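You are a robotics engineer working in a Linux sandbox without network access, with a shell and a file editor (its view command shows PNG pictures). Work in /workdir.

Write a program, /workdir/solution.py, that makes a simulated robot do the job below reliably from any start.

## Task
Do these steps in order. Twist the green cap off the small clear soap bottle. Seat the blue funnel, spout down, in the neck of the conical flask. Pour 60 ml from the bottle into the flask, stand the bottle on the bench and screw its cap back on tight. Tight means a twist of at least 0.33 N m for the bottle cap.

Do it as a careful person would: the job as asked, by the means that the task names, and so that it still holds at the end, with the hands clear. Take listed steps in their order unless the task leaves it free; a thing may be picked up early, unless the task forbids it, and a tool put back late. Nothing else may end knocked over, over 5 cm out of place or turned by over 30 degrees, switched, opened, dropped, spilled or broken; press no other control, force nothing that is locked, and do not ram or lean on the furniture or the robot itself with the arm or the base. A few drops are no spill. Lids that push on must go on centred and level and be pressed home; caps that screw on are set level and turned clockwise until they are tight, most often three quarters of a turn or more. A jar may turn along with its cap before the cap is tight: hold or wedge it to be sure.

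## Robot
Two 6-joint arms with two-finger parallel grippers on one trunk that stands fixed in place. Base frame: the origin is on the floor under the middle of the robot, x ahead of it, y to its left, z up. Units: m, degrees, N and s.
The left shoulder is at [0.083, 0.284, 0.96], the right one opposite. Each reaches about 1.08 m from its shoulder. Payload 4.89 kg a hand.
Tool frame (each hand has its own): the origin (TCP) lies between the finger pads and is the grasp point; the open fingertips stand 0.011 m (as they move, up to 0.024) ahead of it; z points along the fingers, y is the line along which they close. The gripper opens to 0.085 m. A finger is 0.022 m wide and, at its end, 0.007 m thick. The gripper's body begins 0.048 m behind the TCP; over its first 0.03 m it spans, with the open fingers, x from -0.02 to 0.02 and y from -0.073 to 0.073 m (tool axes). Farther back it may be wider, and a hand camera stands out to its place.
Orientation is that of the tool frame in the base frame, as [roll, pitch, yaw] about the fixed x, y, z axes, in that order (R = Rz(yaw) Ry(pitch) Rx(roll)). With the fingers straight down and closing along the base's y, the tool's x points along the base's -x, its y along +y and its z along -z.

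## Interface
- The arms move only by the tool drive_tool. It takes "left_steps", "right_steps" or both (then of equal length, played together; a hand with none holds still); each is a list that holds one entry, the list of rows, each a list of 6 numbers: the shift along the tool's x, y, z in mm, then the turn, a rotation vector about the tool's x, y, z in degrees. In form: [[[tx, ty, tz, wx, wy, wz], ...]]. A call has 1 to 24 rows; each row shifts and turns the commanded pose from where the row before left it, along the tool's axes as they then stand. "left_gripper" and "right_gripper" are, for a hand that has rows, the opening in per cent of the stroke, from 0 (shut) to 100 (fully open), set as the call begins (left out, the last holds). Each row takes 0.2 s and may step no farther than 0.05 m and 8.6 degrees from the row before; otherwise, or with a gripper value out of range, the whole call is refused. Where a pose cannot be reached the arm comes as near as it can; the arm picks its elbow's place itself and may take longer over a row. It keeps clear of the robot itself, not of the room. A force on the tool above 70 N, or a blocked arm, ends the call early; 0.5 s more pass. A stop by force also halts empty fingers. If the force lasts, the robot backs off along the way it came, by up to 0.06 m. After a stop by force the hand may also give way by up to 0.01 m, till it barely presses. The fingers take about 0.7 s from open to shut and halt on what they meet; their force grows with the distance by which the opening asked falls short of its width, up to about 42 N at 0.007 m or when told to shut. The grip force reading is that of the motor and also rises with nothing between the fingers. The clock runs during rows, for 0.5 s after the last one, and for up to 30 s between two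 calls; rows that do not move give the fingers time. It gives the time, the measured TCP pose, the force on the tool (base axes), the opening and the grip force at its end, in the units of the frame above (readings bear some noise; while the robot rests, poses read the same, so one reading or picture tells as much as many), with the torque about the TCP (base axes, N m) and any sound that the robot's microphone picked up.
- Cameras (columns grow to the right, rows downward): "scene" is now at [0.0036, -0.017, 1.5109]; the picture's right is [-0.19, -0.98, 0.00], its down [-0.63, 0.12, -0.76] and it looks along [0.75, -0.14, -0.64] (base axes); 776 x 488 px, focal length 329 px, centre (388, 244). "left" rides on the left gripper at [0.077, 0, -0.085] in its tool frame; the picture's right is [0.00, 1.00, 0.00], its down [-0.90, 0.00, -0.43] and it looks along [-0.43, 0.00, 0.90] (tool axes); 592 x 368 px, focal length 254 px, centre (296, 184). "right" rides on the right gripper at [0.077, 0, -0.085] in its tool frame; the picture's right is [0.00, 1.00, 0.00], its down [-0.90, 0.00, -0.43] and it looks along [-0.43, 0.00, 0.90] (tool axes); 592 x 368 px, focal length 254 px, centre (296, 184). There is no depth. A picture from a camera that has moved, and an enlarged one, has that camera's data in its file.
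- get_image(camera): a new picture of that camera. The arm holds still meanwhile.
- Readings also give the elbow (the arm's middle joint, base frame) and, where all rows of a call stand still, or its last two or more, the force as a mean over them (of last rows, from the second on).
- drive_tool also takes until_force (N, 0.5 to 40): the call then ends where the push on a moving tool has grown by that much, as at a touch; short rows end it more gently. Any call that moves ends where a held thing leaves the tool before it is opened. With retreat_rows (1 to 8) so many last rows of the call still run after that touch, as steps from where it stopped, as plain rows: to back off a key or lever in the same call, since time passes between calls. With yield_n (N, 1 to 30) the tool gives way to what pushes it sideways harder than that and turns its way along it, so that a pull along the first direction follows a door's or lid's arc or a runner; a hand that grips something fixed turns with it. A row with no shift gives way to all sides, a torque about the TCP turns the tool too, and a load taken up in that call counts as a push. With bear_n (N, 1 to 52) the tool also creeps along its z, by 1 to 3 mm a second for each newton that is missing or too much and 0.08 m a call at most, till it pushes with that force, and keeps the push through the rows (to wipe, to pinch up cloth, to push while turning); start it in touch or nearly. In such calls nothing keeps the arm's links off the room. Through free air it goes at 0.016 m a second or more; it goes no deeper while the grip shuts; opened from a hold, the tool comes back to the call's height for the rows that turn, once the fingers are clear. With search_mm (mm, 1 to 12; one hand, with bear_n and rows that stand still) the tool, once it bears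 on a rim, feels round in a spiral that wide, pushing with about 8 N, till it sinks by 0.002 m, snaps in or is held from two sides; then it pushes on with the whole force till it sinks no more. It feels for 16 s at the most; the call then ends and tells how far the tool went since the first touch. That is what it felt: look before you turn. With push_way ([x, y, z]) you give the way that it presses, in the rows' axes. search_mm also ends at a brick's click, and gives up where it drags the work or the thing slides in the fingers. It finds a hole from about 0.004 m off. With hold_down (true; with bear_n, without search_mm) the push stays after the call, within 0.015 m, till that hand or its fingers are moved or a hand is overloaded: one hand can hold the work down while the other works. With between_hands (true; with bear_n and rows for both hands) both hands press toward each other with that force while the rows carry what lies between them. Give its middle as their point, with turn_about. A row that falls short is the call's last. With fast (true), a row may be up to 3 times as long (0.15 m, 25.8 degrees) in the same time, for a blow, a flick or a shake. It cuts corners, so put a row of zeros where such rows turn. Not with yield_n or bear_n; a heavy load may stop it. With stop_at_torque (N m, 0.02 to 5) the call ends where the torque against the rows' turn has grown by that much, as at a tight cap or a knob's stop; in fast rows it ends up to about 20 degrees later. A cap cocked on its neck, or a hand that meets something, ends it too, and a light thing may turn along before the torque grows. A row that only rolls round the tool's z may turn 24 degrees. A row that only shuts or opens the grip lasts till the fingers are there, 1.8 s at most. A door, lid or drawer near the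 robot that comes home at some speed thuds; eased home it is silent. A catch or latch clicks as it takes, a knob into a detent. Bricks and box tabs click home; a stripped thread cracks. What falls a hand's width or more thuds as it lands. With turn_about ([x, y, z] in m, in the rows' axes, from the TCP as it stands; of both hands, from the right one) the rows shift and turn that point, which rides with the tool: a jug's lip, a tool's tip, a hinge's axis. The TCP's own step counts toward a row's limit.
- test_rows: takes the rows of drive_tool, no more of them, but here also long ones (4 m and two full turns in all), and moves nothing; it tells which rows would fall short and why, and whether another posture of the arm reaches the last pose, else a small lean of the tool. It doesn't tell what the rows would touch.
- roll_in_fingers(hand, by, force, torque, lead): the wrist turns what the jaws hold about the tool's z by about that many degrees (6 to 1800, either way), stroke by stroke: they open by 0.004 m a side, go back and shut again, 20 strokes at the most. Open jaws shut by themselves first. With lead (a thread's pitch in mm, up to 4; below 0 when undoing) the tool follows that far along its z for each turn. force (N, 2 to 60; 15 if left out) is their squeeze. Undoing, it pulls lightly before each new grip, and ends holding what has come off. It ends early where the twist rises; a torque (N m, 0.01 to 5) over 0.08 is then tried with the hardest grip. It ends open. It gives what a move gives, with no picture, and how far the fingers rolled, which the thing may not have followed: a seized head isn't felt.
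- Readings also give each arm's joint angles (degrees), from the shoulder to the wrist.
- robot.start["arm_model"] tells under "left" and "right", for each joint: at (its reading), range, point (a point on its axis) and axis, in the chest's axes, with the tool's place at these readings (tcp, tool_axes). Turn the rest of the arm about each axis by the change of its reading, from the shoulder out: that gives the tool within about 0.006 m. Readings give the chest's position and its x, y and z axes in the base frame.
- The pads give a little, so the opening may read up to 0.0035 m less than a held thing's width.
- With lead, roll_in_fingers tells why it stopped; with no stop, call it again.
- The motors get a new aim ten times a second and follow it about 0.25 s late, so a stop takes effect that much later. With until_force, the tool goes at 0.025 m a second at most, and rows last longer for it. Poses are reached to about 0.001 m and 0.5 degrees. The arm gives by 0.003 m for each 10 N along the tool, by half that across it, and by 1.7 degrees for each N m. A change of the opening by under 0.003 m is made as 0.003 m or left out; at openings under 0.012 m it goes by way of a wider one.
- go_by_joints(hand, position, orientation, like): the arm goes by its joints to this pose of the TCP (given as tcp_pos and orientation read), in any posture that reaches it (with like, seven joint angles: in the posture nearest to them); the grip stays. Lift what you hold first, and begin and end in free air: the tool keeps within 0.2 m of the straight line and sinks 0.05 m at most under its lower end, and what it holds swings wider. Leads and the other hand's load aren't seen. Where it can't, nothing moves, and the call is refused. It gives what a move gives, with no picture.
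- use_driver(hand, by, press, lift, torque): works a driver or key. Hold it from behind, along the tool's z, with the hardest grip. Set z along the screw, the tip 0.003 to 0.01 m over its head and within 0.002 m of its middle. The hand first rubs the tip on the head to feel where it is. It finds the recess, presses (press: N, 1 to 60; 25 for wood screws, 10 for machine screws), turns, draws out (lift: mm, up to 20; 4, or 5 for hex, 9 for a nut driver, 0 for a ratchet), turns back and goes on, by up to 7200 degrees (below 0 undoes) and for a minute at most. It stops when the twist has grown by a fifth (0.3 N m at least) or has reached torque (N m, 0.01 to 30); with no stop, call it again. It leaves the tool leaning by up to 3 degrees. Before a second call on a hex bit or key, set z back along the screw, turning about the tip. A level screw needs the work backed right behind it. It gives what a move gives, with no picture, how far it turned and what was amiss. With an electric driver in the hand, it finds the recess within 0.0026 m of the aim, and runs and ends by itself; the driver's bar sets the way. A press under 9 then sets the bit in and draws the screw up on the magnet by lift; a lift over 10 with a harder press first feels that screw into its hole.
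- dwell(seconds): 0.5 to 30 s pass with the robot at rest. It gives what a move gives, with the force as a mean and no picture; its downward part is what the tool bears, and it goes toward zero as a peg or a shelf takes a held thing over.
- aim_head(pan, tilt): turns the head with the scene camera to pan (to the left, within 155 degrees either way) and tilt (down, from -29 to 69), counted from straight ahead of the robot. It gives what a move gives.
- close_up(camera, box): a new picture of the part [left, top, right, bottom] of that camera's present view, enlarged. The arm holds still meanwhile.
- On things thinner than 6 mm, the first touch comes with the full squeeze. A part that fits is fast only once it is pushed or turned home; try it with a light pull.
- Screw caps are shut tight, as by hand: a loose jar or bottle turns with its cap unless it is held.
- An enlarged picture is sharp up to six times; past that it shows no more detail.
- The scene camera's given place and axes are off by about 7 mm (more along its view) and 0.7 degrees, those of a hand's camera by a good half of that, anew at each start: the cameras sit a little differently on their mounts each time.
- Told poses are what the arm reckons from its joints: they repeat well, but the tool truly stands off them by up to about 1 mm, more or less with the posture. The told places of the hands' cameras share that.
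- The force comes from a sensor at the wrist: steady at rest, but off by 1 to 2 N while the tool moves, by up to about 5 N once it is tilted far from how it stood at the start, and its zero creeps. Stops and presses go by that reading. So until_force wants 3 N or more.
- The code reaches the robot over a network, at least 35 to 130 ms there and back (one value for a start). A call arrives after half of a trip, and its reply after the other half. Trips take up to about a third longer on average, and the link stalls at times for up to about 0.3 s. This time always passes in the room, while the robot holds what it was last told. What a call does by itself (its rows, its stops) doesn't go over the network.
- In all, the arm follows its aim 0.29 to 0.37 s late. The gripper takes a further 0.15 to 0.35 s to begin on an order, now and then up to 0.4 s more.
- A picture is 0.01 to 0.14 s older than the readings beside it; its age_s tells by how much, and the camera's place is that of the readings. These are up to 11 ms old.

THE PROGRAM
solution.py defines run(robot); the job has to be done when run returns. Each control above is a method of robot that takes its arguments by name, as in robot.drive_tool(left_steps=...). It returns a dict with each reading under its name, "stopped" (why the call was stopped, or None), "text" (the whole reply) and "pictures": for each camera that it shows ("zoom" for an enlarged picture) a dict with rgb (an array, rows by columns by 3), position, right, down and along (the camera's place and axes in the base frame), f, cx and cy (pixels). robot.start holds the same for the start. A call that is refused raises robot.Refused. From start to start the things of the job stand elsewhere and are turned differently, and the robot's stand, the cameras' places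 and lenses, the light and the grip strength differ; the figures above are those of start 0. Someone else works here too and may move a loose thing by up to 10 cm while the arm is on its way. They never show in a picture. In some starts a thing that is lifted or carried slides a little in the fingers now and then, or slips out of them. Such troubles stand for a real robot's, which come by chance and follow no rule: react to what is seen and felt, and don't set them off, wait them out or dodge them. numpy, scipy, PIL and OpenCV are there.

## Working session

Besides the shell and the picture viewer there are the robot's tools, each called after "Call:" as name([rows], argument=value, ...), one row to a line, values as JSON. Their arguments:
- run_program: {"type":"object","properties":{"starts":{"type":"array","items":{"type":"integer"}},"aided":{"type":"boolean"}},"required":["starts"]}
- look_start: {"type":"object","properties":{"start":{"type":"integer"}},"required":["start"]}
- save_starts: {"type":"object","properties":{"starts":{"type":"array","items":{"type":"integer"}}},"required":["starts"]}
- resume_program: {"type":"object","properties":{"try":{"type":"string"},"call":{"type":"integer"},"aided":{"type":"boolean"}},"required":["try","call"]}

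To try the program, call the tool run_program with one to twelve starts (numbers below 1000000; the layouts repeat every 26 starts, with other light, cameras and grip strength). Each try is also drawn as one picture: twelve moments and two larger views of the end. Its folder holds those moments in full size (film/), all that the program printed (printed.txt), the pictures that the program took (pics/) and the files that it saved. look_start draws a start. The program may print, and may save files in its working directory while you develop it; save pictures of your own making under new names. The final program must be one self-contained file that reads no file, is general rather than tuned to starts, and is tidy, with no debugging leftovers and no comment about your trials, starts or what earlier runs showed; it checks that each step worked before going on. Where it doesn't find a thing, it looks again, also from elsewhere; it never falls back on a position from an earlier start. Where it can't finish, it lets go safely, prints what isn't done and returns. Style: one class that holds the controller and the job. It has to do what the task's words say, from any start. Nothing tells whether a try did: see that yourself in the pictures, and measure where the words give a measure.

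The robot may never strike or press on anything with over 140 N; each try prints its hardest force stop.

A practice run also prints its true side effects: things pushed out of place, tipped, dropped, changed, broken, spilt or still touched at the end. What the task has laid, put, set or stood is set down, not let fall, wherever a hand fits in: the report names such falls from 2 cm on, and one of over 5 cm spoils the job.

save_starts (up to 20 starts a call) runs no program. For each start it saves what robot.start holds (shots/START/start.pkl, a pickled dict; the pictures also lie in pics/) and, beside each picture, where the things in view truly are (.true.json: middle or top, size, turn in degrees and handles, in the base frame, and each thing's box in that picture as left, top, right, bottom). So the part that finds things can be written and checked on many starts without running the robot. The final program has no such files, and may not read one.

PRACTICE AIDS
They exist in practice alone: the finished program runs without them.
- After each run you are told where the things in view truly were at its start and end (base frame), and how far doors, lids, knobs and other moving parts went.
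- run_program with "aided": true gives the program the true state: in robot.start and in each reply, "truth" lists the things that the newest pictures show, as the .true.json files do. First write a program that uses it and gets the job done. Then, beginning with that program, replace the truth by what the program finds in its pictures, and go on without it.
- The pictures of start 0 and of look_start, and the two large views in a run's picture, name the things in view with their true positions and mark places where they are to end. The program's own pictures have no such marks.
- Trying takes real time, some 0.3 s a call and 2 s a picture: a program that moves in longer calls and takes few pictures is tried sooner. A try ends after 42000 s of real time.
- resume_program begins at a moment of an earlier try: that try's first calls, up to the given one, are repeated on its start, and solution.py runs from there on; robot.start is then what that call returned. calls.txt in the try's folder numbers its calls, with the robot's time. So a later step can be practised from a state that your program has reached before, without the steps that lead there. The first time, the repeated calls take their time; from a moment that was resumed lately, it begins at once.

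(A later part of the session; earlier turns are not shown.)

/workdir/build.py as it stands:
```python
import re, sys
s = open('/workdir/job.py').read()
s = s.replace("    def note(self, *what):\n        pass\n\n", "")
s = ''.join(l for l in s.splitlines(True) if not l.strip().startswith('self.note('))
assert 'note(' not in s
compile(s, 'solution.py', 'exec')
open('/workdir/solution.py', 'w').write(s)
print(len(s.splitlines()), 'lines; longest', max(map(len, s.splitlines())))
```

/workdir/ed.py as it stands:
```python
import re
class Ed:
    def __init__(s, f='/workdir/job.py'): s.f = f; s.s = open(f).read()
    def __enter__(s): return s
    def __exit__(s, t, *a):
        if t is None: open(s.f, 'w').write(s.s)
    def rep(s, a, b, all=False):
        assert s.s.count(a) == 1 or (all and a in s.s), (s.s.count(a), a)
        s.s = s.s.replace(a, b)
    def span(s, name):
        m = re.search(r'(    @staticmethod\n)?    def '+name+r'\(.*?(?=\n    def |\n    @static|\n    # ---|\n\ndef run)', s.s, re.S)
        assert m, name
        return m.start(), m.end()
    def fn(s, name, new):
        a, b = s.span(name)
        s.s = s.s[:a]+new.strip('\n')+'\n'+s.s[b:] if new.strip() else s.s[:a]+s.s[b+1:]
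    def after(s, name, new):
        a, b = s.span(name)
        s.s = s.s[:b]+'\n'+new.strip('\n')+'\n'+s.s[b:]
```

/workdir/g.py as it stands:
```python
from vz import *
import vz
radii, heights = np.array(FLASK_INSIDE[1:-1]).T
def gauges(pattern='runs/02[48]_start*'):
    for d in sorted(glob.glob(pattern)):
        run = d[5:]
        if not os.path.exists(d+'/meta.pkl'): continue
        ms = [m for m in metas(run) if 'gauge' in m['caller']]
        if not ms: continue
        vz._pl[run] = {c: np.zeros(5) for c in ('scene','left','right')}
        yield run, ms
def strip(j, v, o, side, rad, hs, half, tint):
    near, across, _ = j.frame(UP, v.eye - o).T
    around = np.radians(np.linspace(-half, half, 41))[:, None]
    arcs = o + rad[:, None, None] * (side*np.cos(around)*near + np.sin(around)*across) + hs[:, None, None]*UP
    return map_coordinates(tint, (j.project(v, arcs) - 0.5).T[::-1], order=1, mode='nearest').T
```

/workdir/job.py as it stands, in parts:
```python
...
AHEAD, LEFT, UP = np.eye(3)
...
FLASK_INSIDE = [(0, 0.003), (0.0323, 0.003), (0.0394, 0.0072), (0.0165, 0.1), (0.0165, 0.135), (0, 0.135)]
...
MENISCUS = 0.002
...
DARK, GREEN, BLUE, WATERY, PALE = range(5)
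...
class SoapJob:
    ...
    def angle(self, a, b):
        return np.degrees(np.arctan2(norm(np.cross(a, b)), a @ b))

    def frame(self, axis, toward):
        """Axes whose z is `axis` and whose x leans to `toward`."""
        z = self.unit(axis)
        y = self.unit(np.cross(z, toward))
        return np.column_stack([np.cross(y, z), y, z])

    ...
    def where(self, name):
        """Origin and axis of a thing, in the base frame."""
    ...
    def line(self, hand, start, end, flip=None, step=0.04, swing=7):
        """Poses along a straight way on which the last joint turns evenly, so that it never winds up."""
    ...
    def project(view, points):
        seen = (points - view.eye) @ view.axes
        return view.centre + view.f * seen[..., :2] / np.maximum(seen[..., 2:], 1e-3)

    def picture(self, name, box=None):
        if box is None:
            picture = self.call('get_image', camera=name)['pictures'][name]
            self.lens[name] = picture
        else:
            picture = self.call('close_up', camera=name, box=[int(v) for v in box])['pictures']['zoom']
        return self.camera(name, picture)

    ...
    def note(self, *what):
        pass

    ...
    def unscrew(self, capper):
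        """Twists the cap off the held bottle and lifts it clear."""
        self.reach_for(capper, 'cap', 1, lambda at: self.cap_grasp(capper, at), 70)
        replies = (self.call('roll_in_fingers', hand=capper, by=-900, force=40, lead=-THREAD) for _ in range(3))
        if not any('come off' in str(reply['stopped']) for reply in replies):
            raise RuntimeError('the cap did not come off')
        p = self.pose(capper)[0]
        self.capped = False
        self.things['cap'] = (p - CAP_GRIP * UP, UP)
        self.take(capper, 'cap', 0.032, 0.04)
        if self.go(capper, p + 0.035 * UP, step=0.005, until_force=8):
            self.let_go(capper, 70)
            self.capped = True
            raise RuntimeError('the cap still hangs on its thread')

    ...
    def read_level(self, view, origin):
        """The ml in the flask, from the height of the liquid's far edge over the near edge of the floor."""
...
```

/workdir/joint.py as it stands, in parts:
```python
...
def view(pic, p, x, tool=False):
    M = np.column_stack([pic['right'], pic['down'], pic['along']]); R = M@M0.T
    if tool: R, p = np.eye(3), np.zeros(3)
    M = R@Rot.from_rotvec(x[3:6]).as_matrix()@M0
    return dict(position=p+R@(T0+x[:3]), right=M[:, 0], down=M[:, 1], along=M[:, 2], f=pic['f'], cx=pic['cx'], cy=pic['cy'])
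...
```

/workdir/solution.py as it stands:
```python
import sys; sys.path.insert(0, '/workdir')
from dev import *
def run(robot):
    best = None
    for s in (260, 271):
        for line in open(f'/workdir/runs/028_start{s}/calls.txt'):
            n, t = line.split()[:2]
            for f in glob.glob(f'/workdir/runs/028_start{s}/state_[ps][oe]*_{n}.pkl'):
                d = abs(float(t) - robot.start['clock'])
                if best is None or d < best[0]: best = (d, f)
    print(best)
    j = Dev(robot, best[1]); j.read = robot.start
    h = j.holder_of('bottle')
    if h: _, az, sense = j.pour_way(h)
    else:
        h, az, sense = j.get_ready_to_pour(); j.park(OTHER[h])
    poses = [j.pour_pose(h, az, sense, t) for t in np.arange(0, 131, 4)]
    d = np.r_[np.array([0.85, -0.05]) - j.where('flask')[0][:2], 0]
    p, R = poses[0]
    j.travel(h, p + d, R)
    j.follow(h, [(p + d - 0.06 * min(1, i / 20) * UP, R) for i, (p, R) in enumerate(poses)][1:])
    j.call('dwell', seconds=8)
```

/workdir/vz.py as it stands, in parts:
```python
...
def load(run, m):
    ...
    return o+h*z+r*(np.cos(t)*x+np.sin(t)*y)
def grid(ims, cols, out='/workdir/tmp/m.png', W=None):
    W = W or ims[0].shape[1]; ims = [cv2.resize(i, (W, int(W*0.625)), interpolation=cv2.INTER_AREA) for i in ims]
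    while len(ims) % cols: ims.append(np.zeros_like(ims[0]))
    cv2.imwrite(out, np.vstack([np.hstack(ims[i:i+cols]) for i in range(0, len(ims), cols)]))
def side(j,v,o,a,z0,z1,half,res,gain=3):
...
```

```bash
cd /workdir && cat > t.py <<'E'
from g import *
from scipy.ndimage import gaussian_filter1d as gf
R2 = np.array([(0.036, 0.003), (0.0394, 0.0072), (0.0165, 0.1)]); radii, heights = R2.T
def peak(d, z):
    k = d.argmax().clip(1, len(d)-2); a, b, c = d[k-1:k+2]
    return z[k] + (z[1]-z[0])*0.5*(a-c)/min(a-2*b+c, -1e-9)
data = {}
for run, ms in gauges():
    j, v, m = load(run, ms[0]); o = j.where('flask')[0]
    fl = np.arange(-0.002, 0.009, 0.0001)
    f0 = peak(gf(np.median(strip(j, v, o, 1, np.full(len(fl), 0.036), fl, 35, v.tints[DARK]), 1), 2, order=1), fl)
    for m in ms[-2:]:
        j, v, m = load(run, m); o = j.where('flask')[0]
        old = j.read_level(v, o)
        f1 = peak(gf(np.median(strip(j, v, o, 1, np.full(len(fl), 0.036), fl, 35, v.tints[WATERY]), 1), 3, order=1), fl)
        f2 = peak(gf(np.median(strip(j, v, o, 1, np.full(len(fl), 0.036), fl, 35, v.tints[DARK]), 1), 2, order=1), fl)
        o1 = o + (f2-0.003)*UP
        hs = np.arange(0.011, 0.023, 0.0001); rad = np.interp(hs, heights, radii)
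        far = peak(-gf(np.median(strip(j, v, o1, -1, rad, hs, 35, v.tints[WATERY]), 1), 3, order=1), hs)
        far2 = peak(-gf(np.median(strip(j, v, o1, -1, rad, hs, 35, v.tints[DARK]), 1), 2, order=1), hs)
        ridge = gf(np.median(strip(j, v, o1, 1, rad, hs, 25, v.tints[DARK]), 1), 2, order=2)*100
        near = peak(ridge*(abs(hs-far) < 0.002), hs)
        if m['n'] == ms[-1]['n']: print(run, 'el', round(90-j.angle(v.eye-o, UP), 1), 'old', round(old, 1), 'floor e-w, w-d', np.round([(f0-f1)*1e3, (f1-f2)*1e3], 2), 'farW farD near', np.round([far*1e3, far2*1e3, near*1e3], 2), 'n-f', round((near-far2)*1e3, 2), 'ridge', round(ridge.max(), 1))
E
python t.py
```

```text
024_start10 el 22.1 old 60.6 floor e-w, w-d [0.59 0.04] farW farD near [16.59 12.55 16.83] n-f 4.28 ridge 17.8
024_start11 el 25.0 old 60.6 floor e-w, w-d [0.52 0.06] farW farD near [16.36 16.39 16.58] n-f 0.19 ridge 6.5
024_start14 el 21.9 old 60.6 floor e-w, w-d [ 0.51 -0.04] farW farD near [16.71 15.03 16.35] n-f 1.32 ridge 15.5
024_start16 el 22.5 old 59.7 floor e-w, w-d [ 0.61 -0.04] farW farD near [16.42 16.5  16.18] n-f -0.32 ridge 16.1
024_start17 el 21.2 old 59.7 floor e-w, w-d [0.68 0.06] farW farD near [16.63 16.52 17.01] n-f 0.49 ridge 15.2
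024_start21 el 22.4 old 58.9 floor e-w, w-d [0.61 0.04] farW farD near [16.37 16.43 16.72] n-f 0.28 ridge 9.8
024_start22 el 22.3 old 59.3 floor e-w, w-d [ 0.62 -0.01] farW farD near [16.4  14.45 16.06] n-f 1.61 ridge 9.3
024_start23 el 21.9 old 61.5 floor e-w, w-d [ 0.55 -0.  ] farW farD near [17.01 16.99 17.01] n-f 0.02 ridge 17.0
024_start24 el 22.2 old 61.9 floor e-w, w-d [0.56 0.05] farW farD near [17.03 17.07 17.24] n-f 0.17 ridge 6.8
024_start8 el 24.8 old 61.9 floor e-w, w-d [0.57 0.05] farW farD near [16.82 14.48 16.33] n-f 1.85 ridge 7.9
024_start9 el 24.7 old 59.3 floor e-w, w-d [0.52 0.16] farW farD near [16.51 16.58 16.71] n-f 0.12 ridge 9.7
028_start260 el 25.3 old 59.3 floor e-w, w-d [0.44 0.02] farW farD near [16.21 16.13 16.08] n-f -0.05 ridge 9.9
028_start261 el 21.2 old 60.6 floor e-w, w-d [0.35 0.05] farW farD near [17.04 16.98 16.15] n-f -0.83 ridge 16.2
028_start262 el 22.2 old 58.9 floor e-w, w-d [0.57 0.05] farW farD near [16.33 14.67 16.4 ] n-f 1.73 ridge 13.4
028_start263 el 21.9 old 60.2 floor e-w, w-d [0.52 0.01] farW farD near [16.53 16.56 16.5 ] n-f -0.06 ridge 11.1
028_start264 el 22.5 old 59.3 floor e-w, w-d [0.45 0.07] farW farD near [16.49 16.53 16.39] n-f -0.14 ridge 11.8
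028_start265 el 21.9 old 58.9 floor e-w, w-d [ 0.52 -0.01] farW farD near [16.35 16.43 16.34] n-f -0.09 ridge 13.5
028_start266 el 21.6 old 62.7 floor e-w, w-d [0.48 0.01] farW farD near [17.23 17.29 16.94] n-f -0.36 ridge 13.5
028_start267 el 21.5 old 60.2 floor e-w, w-d [0.37 0.13] farW farD near [16.98 16.98 17.44] n-f 0.46 ridge 13.6
028_start268 el 24.9 old 60.6 floor e-w, w-d [0.65 0.13] farW farD near [14.1  14.18 12.65] n-f -1.53 ridge 6.7
028_start269 el 24.4 old 60.2 floor e-w, w-d [0.46 0.14] farW farD near [16.57 16.53 16.16] n-f -0.38 ridge 8.0
028_start270 el 25.5 old 61.5 floor e-w, w-d [ 0.56 -0.06] farW farD near [16.59 16.58 16.85] n-f 0.27 ridge 12.3
028_start271 el 25.0 old 58.9 floor e-w, w-d [0.52 0.07] farW farD near [16.12 16.23 16.35] n-f 0.12 ridge 8.0
```

```bash
cd /workdir && python - <<'E'
from ed import Ed
with Ed() as e:
    e.rep("FLASK_INSIDE = [(0, 0.003), (0.0323, 0.003), (0.0394, 0.0072)", "FLASK_INSIDE = [(0, 0.0042), (0.036, 0.0042), (0.0394, 0.0072)")
    e.rep("MENISCUS = 0.002\n", "MENISCUS = 0.0009\n")
    e.fn('read_level', '''    def read_level(self, view, origin):
        """The ml in the flask, from the height of the liquid's edges over the near edge of the floor."""
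        near, across, _ = self.frame(UP, view.eye - origin).T
        radii, heights = np.array(FLASK_INSIDE[1:-1]).T
        wide = int(4 * norm(view.eye - origin) / view.f / 0.0001)

        def shade(tint, side, radius, height):
            """The picture's tint on arcs of the flask's near (1) or far (-1) side."""
            around = np.radians(np.linspace(-35, 35, 31))[:, None]
            arcs = origin + radius[:, None, None] * (side * np.cos(around) * near + np.sin(around) * across)
            pixels = self.project(view, arcs + height[:, None, None] * UP) - 0.5
            return np.median(map_coordinates(view.tints[tint], pixels.T[::-1], order=1, mode='nearest'), axis=0)

        def darkening(*arcs):
            """How much darker the picture is just below each arc than just above it."""
            dark = np.pad(shade(WATERY, *arcs), wide, 'edge')
            return np.convolve(dark, np.r_[[-1] * wide, 0, [1] * wide] / wide, 'valid')

        floors = np.arange(0, 0.008, 0.0001)
        step = -darkening(1, np.full(len(floors), radii[0]), floors)
        self.note('floor', floors[step.argmax()], step.max().round(2))
        if step.max() < 1:
            return np.nan
        origin = origin + (floors[step.argmax()] - heights[0]) * UP
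        levels = np.arange(heights[0], 0.032, 0.0001)
        radius = np.interp(levels, heights, radii)
        step = darkening(-1, radius, levels)
        self.note('level', levels[step.argmax()], step.max().round(2))
        if step.max() < 1.1:
            return 0
        top = np.nonzero(step >= max(1.1, 0.6 * step.max()))[0][-1]
        first = max(top - 10, 0)
        far_edge = levels[first + step[first:top + 1].argmax()]
        # The near edge is a thin bright line.
        brightness = gaussian_filter1d(shade(DARK, 1, radius, levels), 2, order=2)
        near_edge = levels[np.where(abs(levels - far_edge) < 0.0013, brightness, -np.inf).argmax()]
        self.note('edges', round(far_edge, 4), round(near_edge, 4))
        volumes = 1e6 * np.pi * 0.0001 * np.cumsum(radius ** 2)
        return np.interp((near_edge + far_edge) / 2 - MENISCUS, levels + 0.0001, volumes)
''')
    e.rep("from scipy.ndimage import map_coordinates", "from scipy.ndimage import gaussian_filter1d, map_coordinates")
    e.rep("norm((before - point)[:2]) < 0.25:", "norm((before - point)[:2]) < 0.35:")
E
cat > t.py <<'E'
from g import *
import re
for run, ms in gauges():
    out = []
    for m in ms:
        j, v, m = load(run, m); o = j.where('flask')[0]; notes = []
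        j.note = lambda *w: notes.append(w)
        r = j.read_level(v, o)
        e = [w for w in notes if w[0] == 'edges']
        out.append(f'{r:.1f}' + (f'({(e[0][2]-e[0][1])*1e4:.0f})' if e else '') if r else '0')
    old = re.findall(r'STOCK ([\d.]+)', open(f'runs/{run}/log.txt').read())
    print(run[4:], ' '.join(o for o in out if o != '0'), '| old', *[o for o in old if o != '0'])
E
python t.py
```

```text
start10 27.7(0) 27.3(0) 57.0(0) 56.2(0) 58.7(0) 58.3(0) | old 28.9 58.0 60.6
start11 34.0(-1) 33.6(-1) 52.9(-1) 52.2(-2) 57.7(-1) 57.2(-1) | old 36.4 55.4 60.6
start14 39.7(-8) 39.3(-8) 39.5(-7) 58.3(-6) 57.7(-7) | old 42.4 60.6
start16 31.9(-12) 14.1(-1) 13.9(-2) 49.4(-5) 49.4(-5) 53.3(-5) 52.9(-5) 52.7(-4) 57.0(-4) 56.6(-4) | old 16.0 51.8 55.4 59.7
start17 nan nan nan nan nan nan nan nan 31.5(-10) 14.1(-3) 14.1(-1) 71.0(-6) 55.9(1) 55.9(1) 58.5(1) 58.5(1) | old 15.5 57.1 59.7
start21 30.5(2) 30.1(2) 48.9(1) 48.5(1) 71.4(-4) 57.9(2) 57.7(1) | old 30.4 49.6 58.9
start22 33.1(-7) 33.1(-7) 54.0(-6) 54.0(-6) 57.0(-6) 56.6(-6) | old 36.0 56.7 59.3
start23 23.7(-3) 23.0(-4) 63.6(-11) 48.3(-2) 47.8(-2) 70.5(-8) 55.3(-2) 54.9(-2) 60.0(-2) 59.8(-3) 59.6(-2) | old 25.1 50.1 57.1 61.5
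start24 33.6(1) 33.6(1) 56.4(1) 55.7(0) 60.5(0) 60.0(0) 60.2(1) | old 35.0 57.6 61.9
start8 35.2(0) 14.6(-3) 15.1(-3) 49.4(-7) 48.5(-7) 73.4(-12) 57.9(-8) 58.1(-7) | old 17.4 52.3 61.9
start9 19.2(-2) 18.7(-2) 68.7(-1) 50.7(-1) 50.7(-1) 57.9(-2) 57.2(-1) 57.2(-1) | old 20.8 53.2 59.3
start260 23.0(-4) 22.5(-4) 22.5(-4) 51.8(-4) 50.7(-5) 50.9(-4) 56.2(-4) 55.7(-4) | old 26.1 54.5 59.3
start261 0.4(-4) 43.4(0) 22.0(-12) 21.6(-12) 49.8(-11) 49.2(-12) 49.2(-12) 54.6(-11) 54.6(-11) 58.3(-12) 57.5(-12) | old 25.6 52.3 57.6 60.6
start262 29.1(-2) 28.7(-2) 51.6(-3) 51.1(-3) 50.7(-3) 57.5(-2) 57.0(-2) 56.6(-2) | old 30.8 52.7 58.9
start263 31.7(-3) 31.0(-2) 67.0(-9) 52.7(-4) 52.2(-4) 57.9(-2) 57.2(-3) | old 33.6 54.9 60.2
start264 30.1(-2) 29.6(-2) 52.7(-4) 52.2(-4) 74.4(1) 57.0(-4) 57.0(-4) | old 31.8 54.5 59.3
start265 35.6(-2) 35.4(-3) 54.9(-2) 54.2(-3) 57.0(-2) 57.0(-2) | old 37.4 56.7 58.9
start266 22.8(-7) 22.8(-7) 47.6(-5) 46.5(-6) 54.0(-6) 53.3(-5) 60.7(-5) 60.0(-6) 60.0(-6) | old 26.1 50.1 56.2 62.7
start267 25.8(2) 26.1(3) 55.3(2) 54.9(2) 75.3(-5) 59.6(2) 60.0(2) | old 26.6 54.9 60.2
start268 23.2(-1) 22.8(-1) 49.4(-1) 48.3(0) 56.4(-1) 55.9(-1) 55.7(0) 58.5(-1) 58.3(0) | old 24.7 51.0 58.4 60.6
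start269 32.9(-6) 32.9(-6) 51.6(-7) 51.1(-7) 57.2(-7) 56.6(-6) 56.4(-7) | old 36.4 54.5 60.2
start270 32.2(-3) 31.7(-3) 31.5(-2) 52.7(-2) 52.0(-3) 56.6(-2) 56.2(-2) 59.6(-2) 59.0(-1) | old 34.1 54.5 58.4 61.5
start271 13.1(1) 13.4(2) 51.8(-2) 51.1(-1) 56.6(0) 55.9(-1) | old 15.5 54.5 58.9
```

```bash
cd /workdir && sed -i 's/abs(levels - far_edge) < 0.0013/abs(levels - far_edge) < 0.0016/' job.py && sed -i 's/for s in (260, 271)/for s in (261, 269)/; s/\[0.85, -0.05\]/[0.95, -0.1 if "269" in best[1] else 0.1]/' solution.py && grep -h "STATE" runs/028_start261/log.txt runs/028_start269/log.txt | grep -E "seat_funnel|pour" | awk '{print $4}' | tr '\n' ' '; grep -n "0.95" solution.py
```

```text
seat_funnel_147 pour_224 seat_funnel_284 seat_funnel_143 pour_214 seat_funnel_275 18:    d = np.r_[np.array([0.95, -0.1 if "269" in best[1] else 0.1]) - j.where('flask')[0][:2], 0]
```

Call:
resume_program(try="028_start261", call=147, aided=true)

```text
start 261: the program ran to its end; ended at 287 s after 27 calls; force stops 0; side effects: soap bottle tipped; spilled 161 ml or g; soap bottle is still touched; something was spilt; picture: runs/035_start261/film.png
truly, at the start (base frame, m): soap bottle middle [0.972, 0.177, 0.869], turned -155.0 degrees; funnel middle [0.985, -0.054, 0.862], turned -44.0 degrees; conical flask middle [0.784, -0.231, 0.867], turned -43.0 degrees
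truly, at the end (base frame, m): soap bottle middle [0.913, 0.072, 1.017], turned 110.0 degrees; funnel middle [0.788, -0.222, 0.937], turned 64.0 degrees; conical flask middle [0.784, -0.231, 0.867], turned -43.0 degrees; bottle cap middle [0.808, -0.06, 0.809], turned -15.0 degrees; heat press tester power switch middle [0.945, 0.46, 0.97], turned to -7.0 degrees (shut -7.0, open 7.0); heat press tester heat dial middle [1.155, 0.42, 0.974], turned to 0.0 degrees (shut 0.0, open 160.0)
truly, parts that move: heat press tester power switch turns from -7 (shut) to 7 (open) degrees: -7 at the start, -7 to -7 on the way, -7 at the end; heat press tester hot plate lid turns from 0 (shut) to 100 (open) degrees: -0 at the start, -0 to -0 on the way, -0 at the end; heat press tester hot plate slides from 0 (shut) to 8 (open) mm: -0 at the start, -0 to -0 on the way, -0 at the end; heat press tester heat dial turns from 0 (shut) to 160 (open) degrees: 0 at the start, 0 to 0 on the way, 0 at the end
(0.0, '/workdir/runs/028_start261/state_seat_funnel_147.pkl')
```

Call:
resume_program(try="028_start261", call=224, aided=true)

```text
start 261: the program ran to its end; ended at 367 s after 4 calls; force stops 0; side effects: soap bottle tipped; spilled 105 ml or g; soap bottle is still touched; something was spilt; picture: runs/036_start261/film.png
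truly, at the start (base frame, m): soap bottle middle [0.972, 0.177, 0.869], turned -155.0 degrees; funnel middle [0.985, -0.054, 0.862], turned -44.0 degrees; conical flask middle [0.784, -0.231, 0.867], turned -43.0 degrees
truly, at the end (base frame, m): soap bottle middle [0.911, 0.073, 1.019], turned 114.0 degrees; funnel middle [0.788, -0.222, 0.937], turned 64.0 degrees; conical flask middle [0.784, -0.231, 0.867], turned -43.0 degrees; bottle cap middle [0.808, -0.06, 0.809], turned -15.0 degrees; heat press tester start button middle [1.035, 0.42, 0.971], slid to -0.0 (shut 0.0, open 0.004); heat press tester power switch middle [0.945, 0.46, 0.97], turned to -7.0 degrees (shut -7.0, open 7.0); heat press tester heat dial middle [1.155, 0.42, 0.974], turned to 0.0 degrees (shut 0.0, open 160.0)
truly, parts that move: heat press tester power switch turns from -7 (shut) to 7 (open) degrees: -7 at the start, -7 to -7 on the way, -7 at the end; heat press tester start button slides from 0 (shut) to 4 (open) mm: -0 at the start, -0 to -0 on the way, -0 at the end; heat press tester heat dial turns from 0 (shut) to 160 (open) degrees: 0 at the start, 0 to 0 on the way, 0 at the end
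(0.0, '/workdir/runs/028_start261/state_pour_224.pkl')
```

Call:
resume_program(try="028_start269", call=143, aided=true)

```text
start 269: the program crashed; ended at 247 s after 23 calls; force stops 0; side effects: soap bottle is still touched; picture: runs/037_start269/film.png
truly, at the start (base frame, m): soap bottle middle [0.785, 0.29, 0.869], turned -21.0 degrees; funnel middle [0.827, 0.07, 0.862], turned -36.0 degrees; conical flask middle [0.991, 0.107, 0.867], turned -107.0 degrees; bottle cap middle [0.785, 0.29, 0.932], turned -21.0 degrees
truly, at the end (base frame, m): soap bottle middle [0.935, -0.026, 1.012], turned -28.0 degrees; funnel middle [0.992, 0.117, 0.937], turned 82.0 degrees; conical flask middle [0.991, 0.107, 0.867], turned -107.0 degrees; bottle cap middle [0.733, -0.241, 0.809], turned 154.0 degrees; webbing roll middle [1.27, -0.149, 0.837], turned 51.0 degrees; webbing roll middle [1.273, -0.149, 0.812], turned -24.0 degrees
truly, parts that move: heat press tester power switch turns from -7 (shut) to 7 (open) degrees: -7 at the start, -7 to -7 on the way, -7 at the end; heat press tester heat dial turns from 0 (shut) to 160 (open) degrees: 0 at the start, 0 to 0 on the way, 0 at the end
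(0.0, '/workdir/runs/028_start269/state_seat_funnel_143.pkl')
Traceback (most recent call last):
  File "solution.py", line 20, in run
    j.travel(h, p + d, R)
    ~~~~~~~~^^^^^^^^^^^^^
  File "/workdir/job.py", line 391, in travel
    raise RuntimeError(f'no free way for the {hand} arm')
RuntimeError: no free way for the left arm
```

Call:
resume_program(try="028_start269", call=214, aided=true)

```text
start 269: the program crashed; ended at 312 s after 0 calls; force stops 0; side effects: soap bottle is still touched; picture: runs/038_start269/film.png
truly, at the start (base frame, m): soap bottle middle [0.785, 0.29, 0.869], turned -21.0 degrees; funnel middle [0.827, 0.07, 0.862], turned -36.0 degrees; conical flask middle [0.991, 0.107, 0.867], turned -107.0 degrees; bottle cap middle [0.785, 0.29, 0.932], turned -21.0 degrees
truly, at the end (base frame, m): soap bottle middle [0.937, -0.027, 1.013], turned -28.0 degrees; funnel middle [0.992, 0.117, 0.937], turned 82.0 degrees; conical flask middle [0.991, 0.107, 0.867], turned -107.0 degrees; bottle cap middle [0.733, -0.241, 0.809], turned 154.0 degrees; webbing roll middle [1.27, -0.149, 0.837], turned 51.0 degrees; webbing roll middle [1.273, -0.149, 0.812], turned -24.0 degrees
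(0.0, '/workdir/runs/028_start269/state_pour_214.pkl')
Traceback (most recent call last):
  File "solution.py", line 20, in run
    j.travel(h, p + d, R)
    ~~~~~~~~^^^^^^^^^^^^^
  File "/workdir/job.py", line 391, in travel
    raise RuntimeError(f'no free way for the {hand} arm')
RuntimeError: no free way for the left arm
```

```bash
cd /workdir && python - <<'E'
from ed import Ed
with Ed() as e:
    e.rep("MENISCUS = 0.0009\n", "MENISCUS = 0.0008\n")
    e.rep("        # The near edge is a thin bright line.\n", "        # The near edge is only a thin bright line, but it lies right over the floor's and so tells the height better.\n")
    e.rep("(near_edge + far_edge) / 2 - MENISCUS", "0.75 * near_edge + 0.25 * far_edge - MENISCUS")
E
python build.py; cat runs/0{19,20,24,25,27,28}_*/printed.txt | grep -o -E "(Trying to [a-z0-9 ]+: the [a-z]+ (slipped|slid)[a-z ]+)" | sort | uniq -c; grep -h -o -E "TROUBLE .*(slipped|slid).*" runs/*/log.txt | sed -E "s/:[0-9]+//g; s/RuntimeError//; s/', 'follow.*//; s/'//g" | sort | uniq -c | cut -c1-190; cat t2.py
```

```text
1783 lines; longest 137
      6 Trying to pour 60 ml: the bottle slipped out of the left hand
      2 Trying to screw the cap on: the cap slipped out of the right hand
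      1 Trying to seat the funnel: the funnel slipped out of the right hand
      6 Trying to twist the cap off: the bottle slipped out of the left hand
      1 Trying to twist the cap off: the cap slipped out of the left hand
      3 Trying to twist the cap off: the cap slipped out of the right hand
      3 TROUBLE pour (the bottle slipped out of the left hand) [pour, get_ready_to_pour, lift, travel
      3 TROUBLE pour (the bottle slipped out of the left hand) [pour, get_ready_to_pour, travel
      2 TROUBLE recap (the cap slipped out of the right hand) [recap, set_cap, travel
      1 TROUBLE seat_funnel (the funnel slipped out of the right hand) [seat_funnel, pick_up_funnel, hand_over, travel
      5 TROUBLE uncap (the bottle slipped out of the left hand) [uncap, steady_bottle, stand, lift, travel
      1 TROUBLE uncap (the bottle slipped out of the left hand) [uncap, steady_bottle, stand, travel
      2 TROUBLE uncap (the cap slipped out of the right hand) [uncap, leave_cap, stand, go
      1 TROUBLE uncap (the cap slipped out of the right hand) [uncap, leave_cap, stand, travel
from fake import *
name=sys.argv[1]
bad=0;tot=0
for n in range(26):
  rng=np.random.default_rng(n)
  for trial in range(3):
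    f=Fake(n)
    if name=='funnel': f.uncap()
    for k in range(50):
        spot=(f.where(name)[0] if name=='bottle' else np.array([max(0.74,f.edge+0.12),0,BENCH]))+np.r_[rng.uniform(-0.07,0.07,2),0]
        ways=f.resting(name,spot); o,a=ways[rng.integers(1,len(ways))]
        pts=o+np.linspace(0,0.13,6)[:,None]*a
        if min(f.gap(x,pts).min() for x in f.things if x!=name)>(0.035 if name=='bottle' else 0.06) and pts[:,0].min()>f.edge+0.02 and norm(np.maximum(f.machine-pts[:,:2],0),axis=1).min()>0.035: break
    f.things[name]=(o,a); f.fallen[name]=(o[2]-BENCH,a); tot+=1
    try:
        if name=='bottle': f.pick_up('bottle'); f.stand_bottle()
        else: f.seat_funnel()
    except RuntimeError as e:
        bad+=1; print(n,trial,'FAIL',e,o,a,round(f.edge,2),[x.name for x in traceback.extract_tb(e.__traceback__)][1:5])
print(bad,tot)
```

Call:
run_program(starts=[272,273,274,275,276,277,278,279,280,281,283,297])

```text
start 272: the program ran to its end; ended at 395 s after 249 calls; force stops 0; side effects: none; picture: runs/039_start272/film.png
truly, at the start (base frame, m): soap bottle middle [0.792, 0.211, 0.869], turned -173.0 degrees; funnel middle [0.946, -0.211, 0.862], turned -21.0 degrees; conical flask middle [0.861, -0.009, 0.867], turned -176.0 degrees; bottle cap middle [0.792, 0.211, 0.932], turned -173.0 degrees
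truly, at the end (base frame, m): soap bottle middle [0.794, 0.211, 0.869], turned -174.0 degrees; funnel middle [0.87, -0.003, 0.936], turned 35.0 degrees; conical flask middle [0.861, -0.009, 0.867], turned -175.0 degrees; bottle cap middle [0.794, 0.211, 0.932], turned 101.0 degrees
truly, parts that move: heat press tester power switch turns from -7 (shut) to 7 (open) degrees: -7 at the start, -7 to -7 on the way, -7 at the end; heat press tester start button slides from 0 (shut) to 4 (open) mm: -0 at the start, -0 to -0 on the way, -0 at the end; heat press tester heat dial turns from 0 (shut) to 160 (open) degrees: 0 at the start, 0 to 0 on the way, 0 at the end; heat press tester hot plate lid turns from 0 (shut) to 100 (open) degrees: -0 at the start, -0 to -0 on the way, -0 at the end; heat press tester hot plate slides from 0 (shut) to 8 (open) mm: -0 at the start, -0 to -0 on the way, -0 at the end
Done; the flask holds 59 ml.

start 273: the program ran to its end; ended at 392 s after 259 calls; force stops 0; side effects: none; picture: runs/039_start273/film.png
truly, at the start (base frame, m): soap bottle middle [0.698, 0.033, 0.869], turned 173.0 degrees; funnel middle [0.723, -0.173, 0.862], turned 97.0 degrees; conical flask middle [0.99, 0.011, 0.867], turned -180.0 degrees; bottle cap middle [0.698, 0.033, 0.932], turned 173.0 degrees
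truly, at the end (base frame, m): soap bottle middle [0.698, 0.032, 0.869], turned 179.0 degrees; funnel middle [0.993, 0.001, 0.937], turned -73.0 degrees; conical flask middle [0.99, 0.011, 0.867], turned -180.0 degrees; heat press tester power switch middle [0.895, 0.51, 0.97], turned to -7.0 degrees (shut -7.0, open 7.0); bottle cap middle [0.698, 0.032, 0.932], turned 91.0 degrees
truly, parts that move: heat press tester power switch turns from -7 (shut) to 7 (open) degrees: -7 at the start, -7 to -7 on the way, -7 at the end; heat press tester start button slides from 0 (shut) to 4 (open) mm: -0 at the start, -0 to -0 on the way, -0 at the end; heat press tester heat dial turns from 0 (shut) to 160 (open) degrees: 0 at the start, 0 to 0 on the way, 0 at the end
Done; the flask holds 60 ml.

start 274: the program ran to its end; ended at 401 s after 282 calls; force stops 0; side effects: none; picture: runs/039_start274/film.png
truly, at the start (base frame, m): soap bottle middle [0.683, 0.301, 0.869], turned 30.0 degrees; funnel middle [0.809, -0.254, 0.862], turned 23.0 degrees; conical flask middle [0.702, 0.081, 0.867], turned -107.0 degrees; bottle cap middle [0.683, 0.301, 0.932], turned 30.0 degrees
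truly, at the end (base frame, m): soap bottle middle [0.685, 0.302, 0.869], turned 19.0 degrees; funnel middle [0.712, 0.079, 0.937], turned -11.0 degrees; conical flask middle [0.702, 0.081, 0.867], turned -107.0 degrees; bottle cap middle [0.685, 0.302, 0.932], turned -79.0 degrees; heat press tester power switch middle [0.895, 0.51, 0.97], turned to -7.0 degrees (shut -7.0, open 7.0)
truly, parts that move: heat press tester power switch turns from -7 (shut) to 7 (open) degrees: -7 at the start, -7 to -7 on the way, -7 at the end; heat press tester start button slides from 0 (shut) to 4 (open) mm: -0 at the start, -0 to -0 on the way, -0 at the end; heat press tester heat dial turns from 0 (shut) to 160 (open) degrees: 0 at the start, 0 to 0 on the way, 0 at the end; heat press tester hot plate lid turns from 0 (shut) to 100 (open) degrees: -0 at the start, -0 to -0 on the way, -0 at the end; heat press tester hot plate slides from 0 (shut) to 8 (open) mm: -0 at the start, -0 to -0 on the way, -0 at the end
Done; the flask holds 60 ml.

start 275: the program ran to its end; ended at 423 s after 284 calls; force stops 0; side effects: none; picture: runs/039_start275/film.png
truly, at the start (base frame, m): soap bottle middle [1.039, 0.285, 0.869], turned -120.0 degrees; funnel middle [0.976, -0.145, 0.862], turned 2.0 degrees; conical flask middle [0.886, 0.252, 0.867], turned 127.0 degrees
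truly, at the end (base frame, m): soap bottle middle [0.77, 0.061, 0.869], turned -134.0 degrees; funnel middle [0.895, 0.257, 0.937], turned 31.0 degrees; conical flask middle [0.886, 0.252, 0.867], turned 127.0 degrees
truly, parts that move: heat press tester start button slides from 0 (shut) to 4 (open) mm: -0 at the start, -0 to -0 on the way, -0 at the end; heat press tester power switch turns from -7 (shut) to 7 (open) degrees: -7 at the start, -7 to -7 on the way, -7 at the end; heat press tester heat dial turns from 0 (shut) to 160 (open) degrees: 0 at the start, 0 to 0 on the way, 0 at the end; heat press tester hot plate lid turns from 0 (shut) to 100 (open) degrees: -0 at the start, -0 to -0 on the way, -0 at the end; heat press tester hot plate slides from 0 (shut) to 8 (open) mm: -0 at the start, -0 to -0 on the way, -0 at the end
Done; the flask holds 59 ml.

start 276: the program ran to its end; ended at 413 s after 273 calls; force stops 0; side effects: none; picture: runs/039_start276/film.png
truly, at the start (base frame, m): soap bottle middle [0.838, 0.386, 0.869], turned 35.0 degrees; funnel middle [1.085, -0.297, 0.862], turned 95.0 degrees; conical flask middle [0.886, -0.112, 0.867], turned 2.0 degrees; bottle cap middle [0.838, 0.386, 0.932], turned 35.0 degrees
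truly, at the end (base frame, m): soap bottle middle [0.737, 0.101, 0.869], turned -25.0 degrees; funnel middle [0.885, -0.122, 0.937], turned -93.0 degrees; conical flask middle [0.886, -0.112, 0.867], turned 2.0 degrees; bottle cap middle [0.737, 0.101, 0.932], turned -95.0 degrees
truly, parts that move: heat press tester power switch turns from -7 (shut) to 7 (open) degrees: -7 at the start, -7 to -7 on the way, -7 at the end; heat press tester start button slides from 0 (shut) to 4 (open) mm: -0 at the start, -0 to -0 on the way, -0 at the end; heat press tester heat dial turns from 0 (shut) to 160 (open) degrees: 0 at the start, 0 to 0 on the way, 0 at the end; heat press tester hot plate lid turns from 0 (shut) to 100 (open) degrees: -0 at the start, -0 to -0 on the way, -0 at the end; heat press tester hot plate slides from 0 (shut) to 8 (open) mm: -0 at the start, -0 to -0 on the way, -0 at the end; rub tester specimen clamp turns from 0 (shut) to 100 (open) degrees: -0 at the start, -0 to -0 on the way, -0 at the end; rub tester arm turns from 0 (shut) to 100 (open) degrees: -0 at the start, -0 to -0 on the way, -0 at the end
Done; the flask holds 60 ml.

start 277: the program ran to its end; ended at 456 s after 318 calls; force stops 0; side effects: none; picture: runs/039_start277/film.png
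truly, at the start (base frame, m): soap bottle middle [1.001, 0.174, 0.869], turned 21.0 degrees; funnel middle [0.731, -0.044, 0.862], turned 122.0 degrees; conical flask middle [0.776, 0.161, 0.867], turned -167.0 degrees
truly, at the end (base frame, m): soap bottle middle [0.702, 0.34, 0.869], turned 14.0 degrees; funnel middle [0.777, 0.151, 0.937], turned -86.0 degrees; conical flask middle [0.776, 0.161, 0.867], turned -167.0 degrees; bottle cap middle [0.702, 0.34, 0.932], turned -67.0 degrees
truly, parts that move: heat press tester start button slides from 0 (shut) to 4 (open) mm: -0 at the start, -0 to -0 on the way, -0 at the end; heat press tester heat dial turns from 0 (shut) to 160 (open) degrees: 0 at the start, 0 to 0 on the way, 0 at the end; heat press tester power switch turns from -7 (shut) to 7 (open) degrees: -7 at the start, -7 to -7 on the way, -7 at the end; heat press tester hot plate lid turns from 0 (shut) to 100 (open) degrees: -0 at the start, -0 to -0 on the way, -0 at the end; heat press tester hot plate slides from 0 (shut) to 8 (open) mm: -0 at the start, -0 to -0 on the way, -0 at the end
Done; the flask holds 59 ml.

start 278: the program ran to its end; ended at 426 s after 283 calls; force stops 0; side effects: none; picture: runs/039_start278/film.png
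truly, at the start (base frame, m): soap bottle middle [0.749, 0.154, 0.869], turned -79.0 degrees; funnel middle [0.768, -0.183, 0.862], turned -27.0 degrees; conical flask middle [0.733, 0.019, 0.867], turned -38.0 degrees
truly, at the end (base frame, m): soap bottle middle [0.747, 0.217, 0.869], turned -36.0 degrees; funnel middle [0.74, 0.026, 0.937], turned 43.0 degrees; conical flask middle [0.733, 0.019, 0.867], turned -38.0 degrees; bottle cap middle [0.747, 0.217, 0.932], turned -136.0 degrees
truly, parts that move: heat press tester power switch turns from -7 (shut) to 7 (open) degrees: -7 at the start, -7 to -7 on the way, -7 at the end; heat press tester start button slides from 0 (shut) to 4 (open) mm: -0 at the start, -0 to -0 on the way, -0 at the end; heat press tester hot plate lid turns from 0 (shut) to 100 (open) degrees: -0 at the start, -0 to -0 on the way, -0 at the end; heat press tester heat dial turns from 0 (shut) to 160 (open) degrees: 0 at the start, 0 to 0 on the way, 0 at the end; heat press tester hot plate slides from 0 (shut) to 8 (open) mm: -0 at the start, -0 to -0 on the way, -0 at the end
Done; the flask holds 60 ml.

start 279: the program ran to its end; ended at 426 s after 264 calls; force stops 0; side effects: none; picture: runs/039_start279/film.png
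truly, at the start (base frame, m): soap bottle middle [0.809, 0.101, 0.869], turned -82.0 degrees; funnel middle [0.835, -0.283, 0.862], turned -160.0 degrees; conical flask middle [0.778, -0.016, 0.867], turned -49.0 degrees
truly, at the end (base frame, m): soap bottle middle [0.798, 0.182, 0.869], turned -33.0 degrees; funnel middle [0.768, -0.017, 0.937], turned -175.0 degrees; conical flask middle [0.778, -0.016, 0.867], turned -50.0 degrees; bottle cap middle [0.798, 0.182, 0.932], turned -87.0 degrees
truly, parts that move: heat press tester power switch turns from -7 (shut) to 7 (open) degrees: -7 at the start, -7 to -7 on the way, -7 at the end; heat press tester start button slides from 0 (shut) to 4 (open) mm: -0 at the start, -0 to -0 on the way, -0 at the end; heat press tester heat dial turns from 0 (shut) to 160 (open) degrees: 0 at the start, 0 to 0 on the way, 0 at the end; heat press tester hot plate lid turns from 0 (shut) to 100 (open) degrees: -0 at the start, -0 to -0 on the way, -0 at the end; heat press tester hot plate slides from 0 (shut) to 8 (open) mm: -0 at the start, -0 to -0 on the way, -0 at the end
Done; the flask holds 60 ml.

start 280: the program ran to its end; ended at 403 s after 287 calls; force stops 0; side effects: none; picture: runs/039_start280/film.png
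truly, at the start (base frame, m): soap bottle middle [0.898, 0.269, 0.869], turned 99.0 degrees; funnel middle [0.963, -0.358, 0.862], turned -119.0 degrees; conical flask middle [0.953, 0.142, 0.867], turned 96.0 degrees
truly, at the end (base frame, m): soap bottle middle [0.73, 0.119, 0.869], turned 84.0 degrees; funnel middle [0.947, 0.15, 0.936], turned 125.0 degrees; conical flask middle [0.953, 0.142, 0.867], turned 96.0 degrees; bottle cap middle [0.73, 0.119, 0.932], turned -3.0 degrees; heat press tester power switch middle [0.895, 0.51, 0.97], turned to -7.0 degrees (shut -7.0, open 7.0)
truly, parts that move: heat press tester power switch turns from -7 (shut) to 7 (open) degrees: -7 at the start, -7 to -7 on the way, -7 at the end; heat press tester start button slides from 0 (shut) to 4 (open) mm: -0 at the start, -0 to -0 on the way, -0 at the end; heat press tester heat dial turns from 0 (shut) to 160 (open) degrees: 0 at the start, 0 to 0 on the way, 0 at the end; heat press tester hot plate lid turns from 0 (shut) to 100 (open) degrees: -0 at the start, -0 to -0 on the way, -0 at the end; heat press tester hot plate slides from 0 (shut) to 8 (open) mm: -0 at the start, -0 to -0 on the way, -0 at the end; rub tester specimen clamp turns from 0 (shut) to 100 (open) degrees: -0 at the start, -0 to -0 on the way, -0 at the end
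Done; the flask holds 61 ml.

start 281: the program ran to its end; ended at 435 s after 284 calls; force stops 0; side effects: none; picture: runs/039_start281/film.png
truly, at the start (base frame, m): soap bottle middle [0.743, 0.141, 0.869], turned -70.0 degrees; funnel middle [0.887, -0.101, 0.862], turned -75.0 degrees; conical flask middle [0.754, -0.14, 0.867], turned 175.0 degrees; bottle cap middle [0.743, 0.141, 0.932], turned -70.0 degrees
truly, at the end (base frame, m): soap bottle middle [0.744, 0.141, 0.869], turned -59.0 degrees; funnel middle [0.753, -0.13, 0.937], turned 97.0 degrees; conical flask middle [0.754, -0.14, 0.867], turned 175.0 degrees; bottle cap middle [0.744, 0.141, 0.932], turned -168.0 degrees
truly, parts that move: heat press tester power switch turns from -7 (shut) to 7 (open) degrees: -7 at the start, -7 to -7 on the way, -7 at the end; heat press tester start button slides from 0 (shut) to 4 (open) mm: -0 at the start, -0 to -0 on the way, -0 at the end; heat press tester heat dial turns from 0 (shut) to 160 (open) degrees: 0 at the start, 0 to 0 on the way, 0 at the end; heat press tester hot plate lid turns from 0 (shut) to 100 (open) degrees: -0 at the start, -0 to -0 on the way, -0 at the end; heat press tester hot plate slides from 0 (shut) to 8 (open) mm: -0 at the start, -0 to -0 on the way, -0 at the end
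Trying to pour 60 ml: the bottle has slid too far in the fingers.
Done; the flask holds 59 ml.

start 283: the program ran to its end; ended at 458 s after 298 calls; force stops 0; side effects: none; picture: runs/039_start283/film.png
truly, at the start (base frame, m): soap bottle middle [0.718, 0.389, 0.869], turned 140.0 degrees; funnel middle [0.701, -0.316, 0.862], turned -138.0 degrees; conical flask middle [0.709, 0.031, 0.867], turned -108.0 degrees; bottle cap middle [0.718, 0.389, 0.932], turned 140.0 degrees
truly, at the end (base frame, m): soap bottle middle [0.635, 0.219, 0.869], turned 112.0 degrees; funnel middle [0.707, 0.041, 0.936], turned 102.0 degrees; conical flask middle [0.709, 0.031, 0.867], turned -108.0 degrees; bottle cap middle [0.635, 0.219, 0.932], turned 29.0 degrees; heat press tester power switch middle [0.845, 0.51, 0.97], turned to -7.0 degrees (shut -7.0, open 7.0)
truly, parts that move: heat press tester power switch turns from -7 (shut) to 7 (open) degrees: -7 at the start, -7 to -7 on the way, -7 at the end; heat press tester start button slides from 0 (shut) to 4 (open) mm: -0 at the start, -0 to -0 on the way, -0 at the end; heat press tester hot plate lid turns from 0 (shut) to 100 (open) degrees: -0 at the start, -0 to -0 on the way, -0 at the end; heat press tester hot plate slides from 0 (shut) to 8 (open) mm: -0 at the start, -0 to -0 on the way, -0 at the end; heat press tester heat dial turns from 0 (shut) to 160 (open) degrees: 0 at the start, 0 to 0 on the way, 0 at the end
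Trying to twist the cap off: the bottle slipped out of the left hand.
Done; the flask holds 60 ml.

start 297: the program ran to its end; ended at 466 s after 308 calls; force stops 0; side effects: none; picture: runs/039_start297/film.png
truly, at the start (base frame, m): soap bottle middle [1.006, 0.126, 0.869], turned -55.0 degrees; funnel middle [0.829, -0.186, 0.862], turned 162.0 degrees; conical flask middle [0.835, 0.217, 0.867], turned 84.0 degrees
truly, at the end (base frame, m): soap bottle middle [0.821, -0.021, 0.869], turned -67.0 degrees; funnel middle [0.828, 0.21, 0.937], turned -131.0 degrees; conical flask middle [0.835, 0.217, 0.867], turned 84.0 degrees
truly, parts that move: heat press tester start button slides from 0 (shut) to 4 (open) mm: -0 at the start, -0 to -0 on the way, -0 at the end; heat press tester power switch turns from -7 (shut) to 7 (open) degrees: -7 at the start, -7 to -7 on the way, -7 at the end; heat press tester heat dial turns from 0 (shut) to 160 (open) degrees: 0 at the start, 0 to 0 on the way, 0 at the end; heat press tester hot plate lid turns from 0 (shut) to 100 (open) degrees: -0 at the start, -0 to -0 on the way, -0 at the end; heat press tester hot plate slides from 0 (shut) to 8 (open) mm: -0 at the start, -0 to -0 on the way, -0 at the end
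Done; the flask holds 59 ml.
```

```bash
cd /workdir && cmp solution.py runs/039_start272/solution.py && echo same && cat > t.py <<'E'
import glob, json, cv2, numpy as np
tiles = []
for d in sorted(glob.glob('runs/039_start*')):
    calls = [l.split() for l in open(d+'/calls.txt')]
    pics = sorted(glob.glob(d+'/pics/*.png'))
    idx = [i for i, c in enumerate(calls) if c[3] in ('close_up', 'get_image')]
    # map each picture call to its file: close-ups are the zoom files in order
    zooms = [p for p in pics if 'zoom' in p]
    zi = [i for i, c in enumerate(calls) if c[3] == 'close_up']
    assert len(zooms) == len(zi), (d, len(zooms), len(zi))
    f = dict(zip(zi, zooms))
    gauge = [i for i in zi if calls[i-1][3] == 'dwell' and calls[i-2][3] == 'close_up' and calls[i-3][3] == 'dwell'][-1]
    roll = max(i for i, c in enumerate(calls) if c[3] == 'roll_in_fingers')
    caps = [i for i in zi if i > roll][:2]
    row = []
    for i in (gauge, *caps, zi[-1]):
        im = cv2.imread(f[i]); m = json.load(open(f[i][:-4]+'.json'))
        if m['down'][2] > 0: im = im[::-1, ::-1]
        h, w = im.shape[:2]; im = im[:, (w-h)//2:(w+h)//2]
        row.append(cv2.resize(im, (190, 190), interpolation=cv2.INTER_AREA))
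    row = np.hstack(row); cv2.putText(row, d[-3:], (4, 16), 0, 0.55, (0, 0, 255), 2); tiles.append(row)
cv2.imwrite('tmp/m.png', np.vstack([np.hstack(tiles[i:i+2]) for i in range(0, 12, 2)]))
E
python t.py; for s in 272 281 283; do tail -3 runs/039_start$s/printed.txt | cut -c1-200; done
```

```text
same
Done; the flask holds 59 ml.
Trying to pour 60 ml: the bottle has slid too far in the fingers.
Done; the flask holds 59 ml.
Trying to twist the cap off: the bottle slipped out of the left hand.
Done; the flask holds 60 ml.
```

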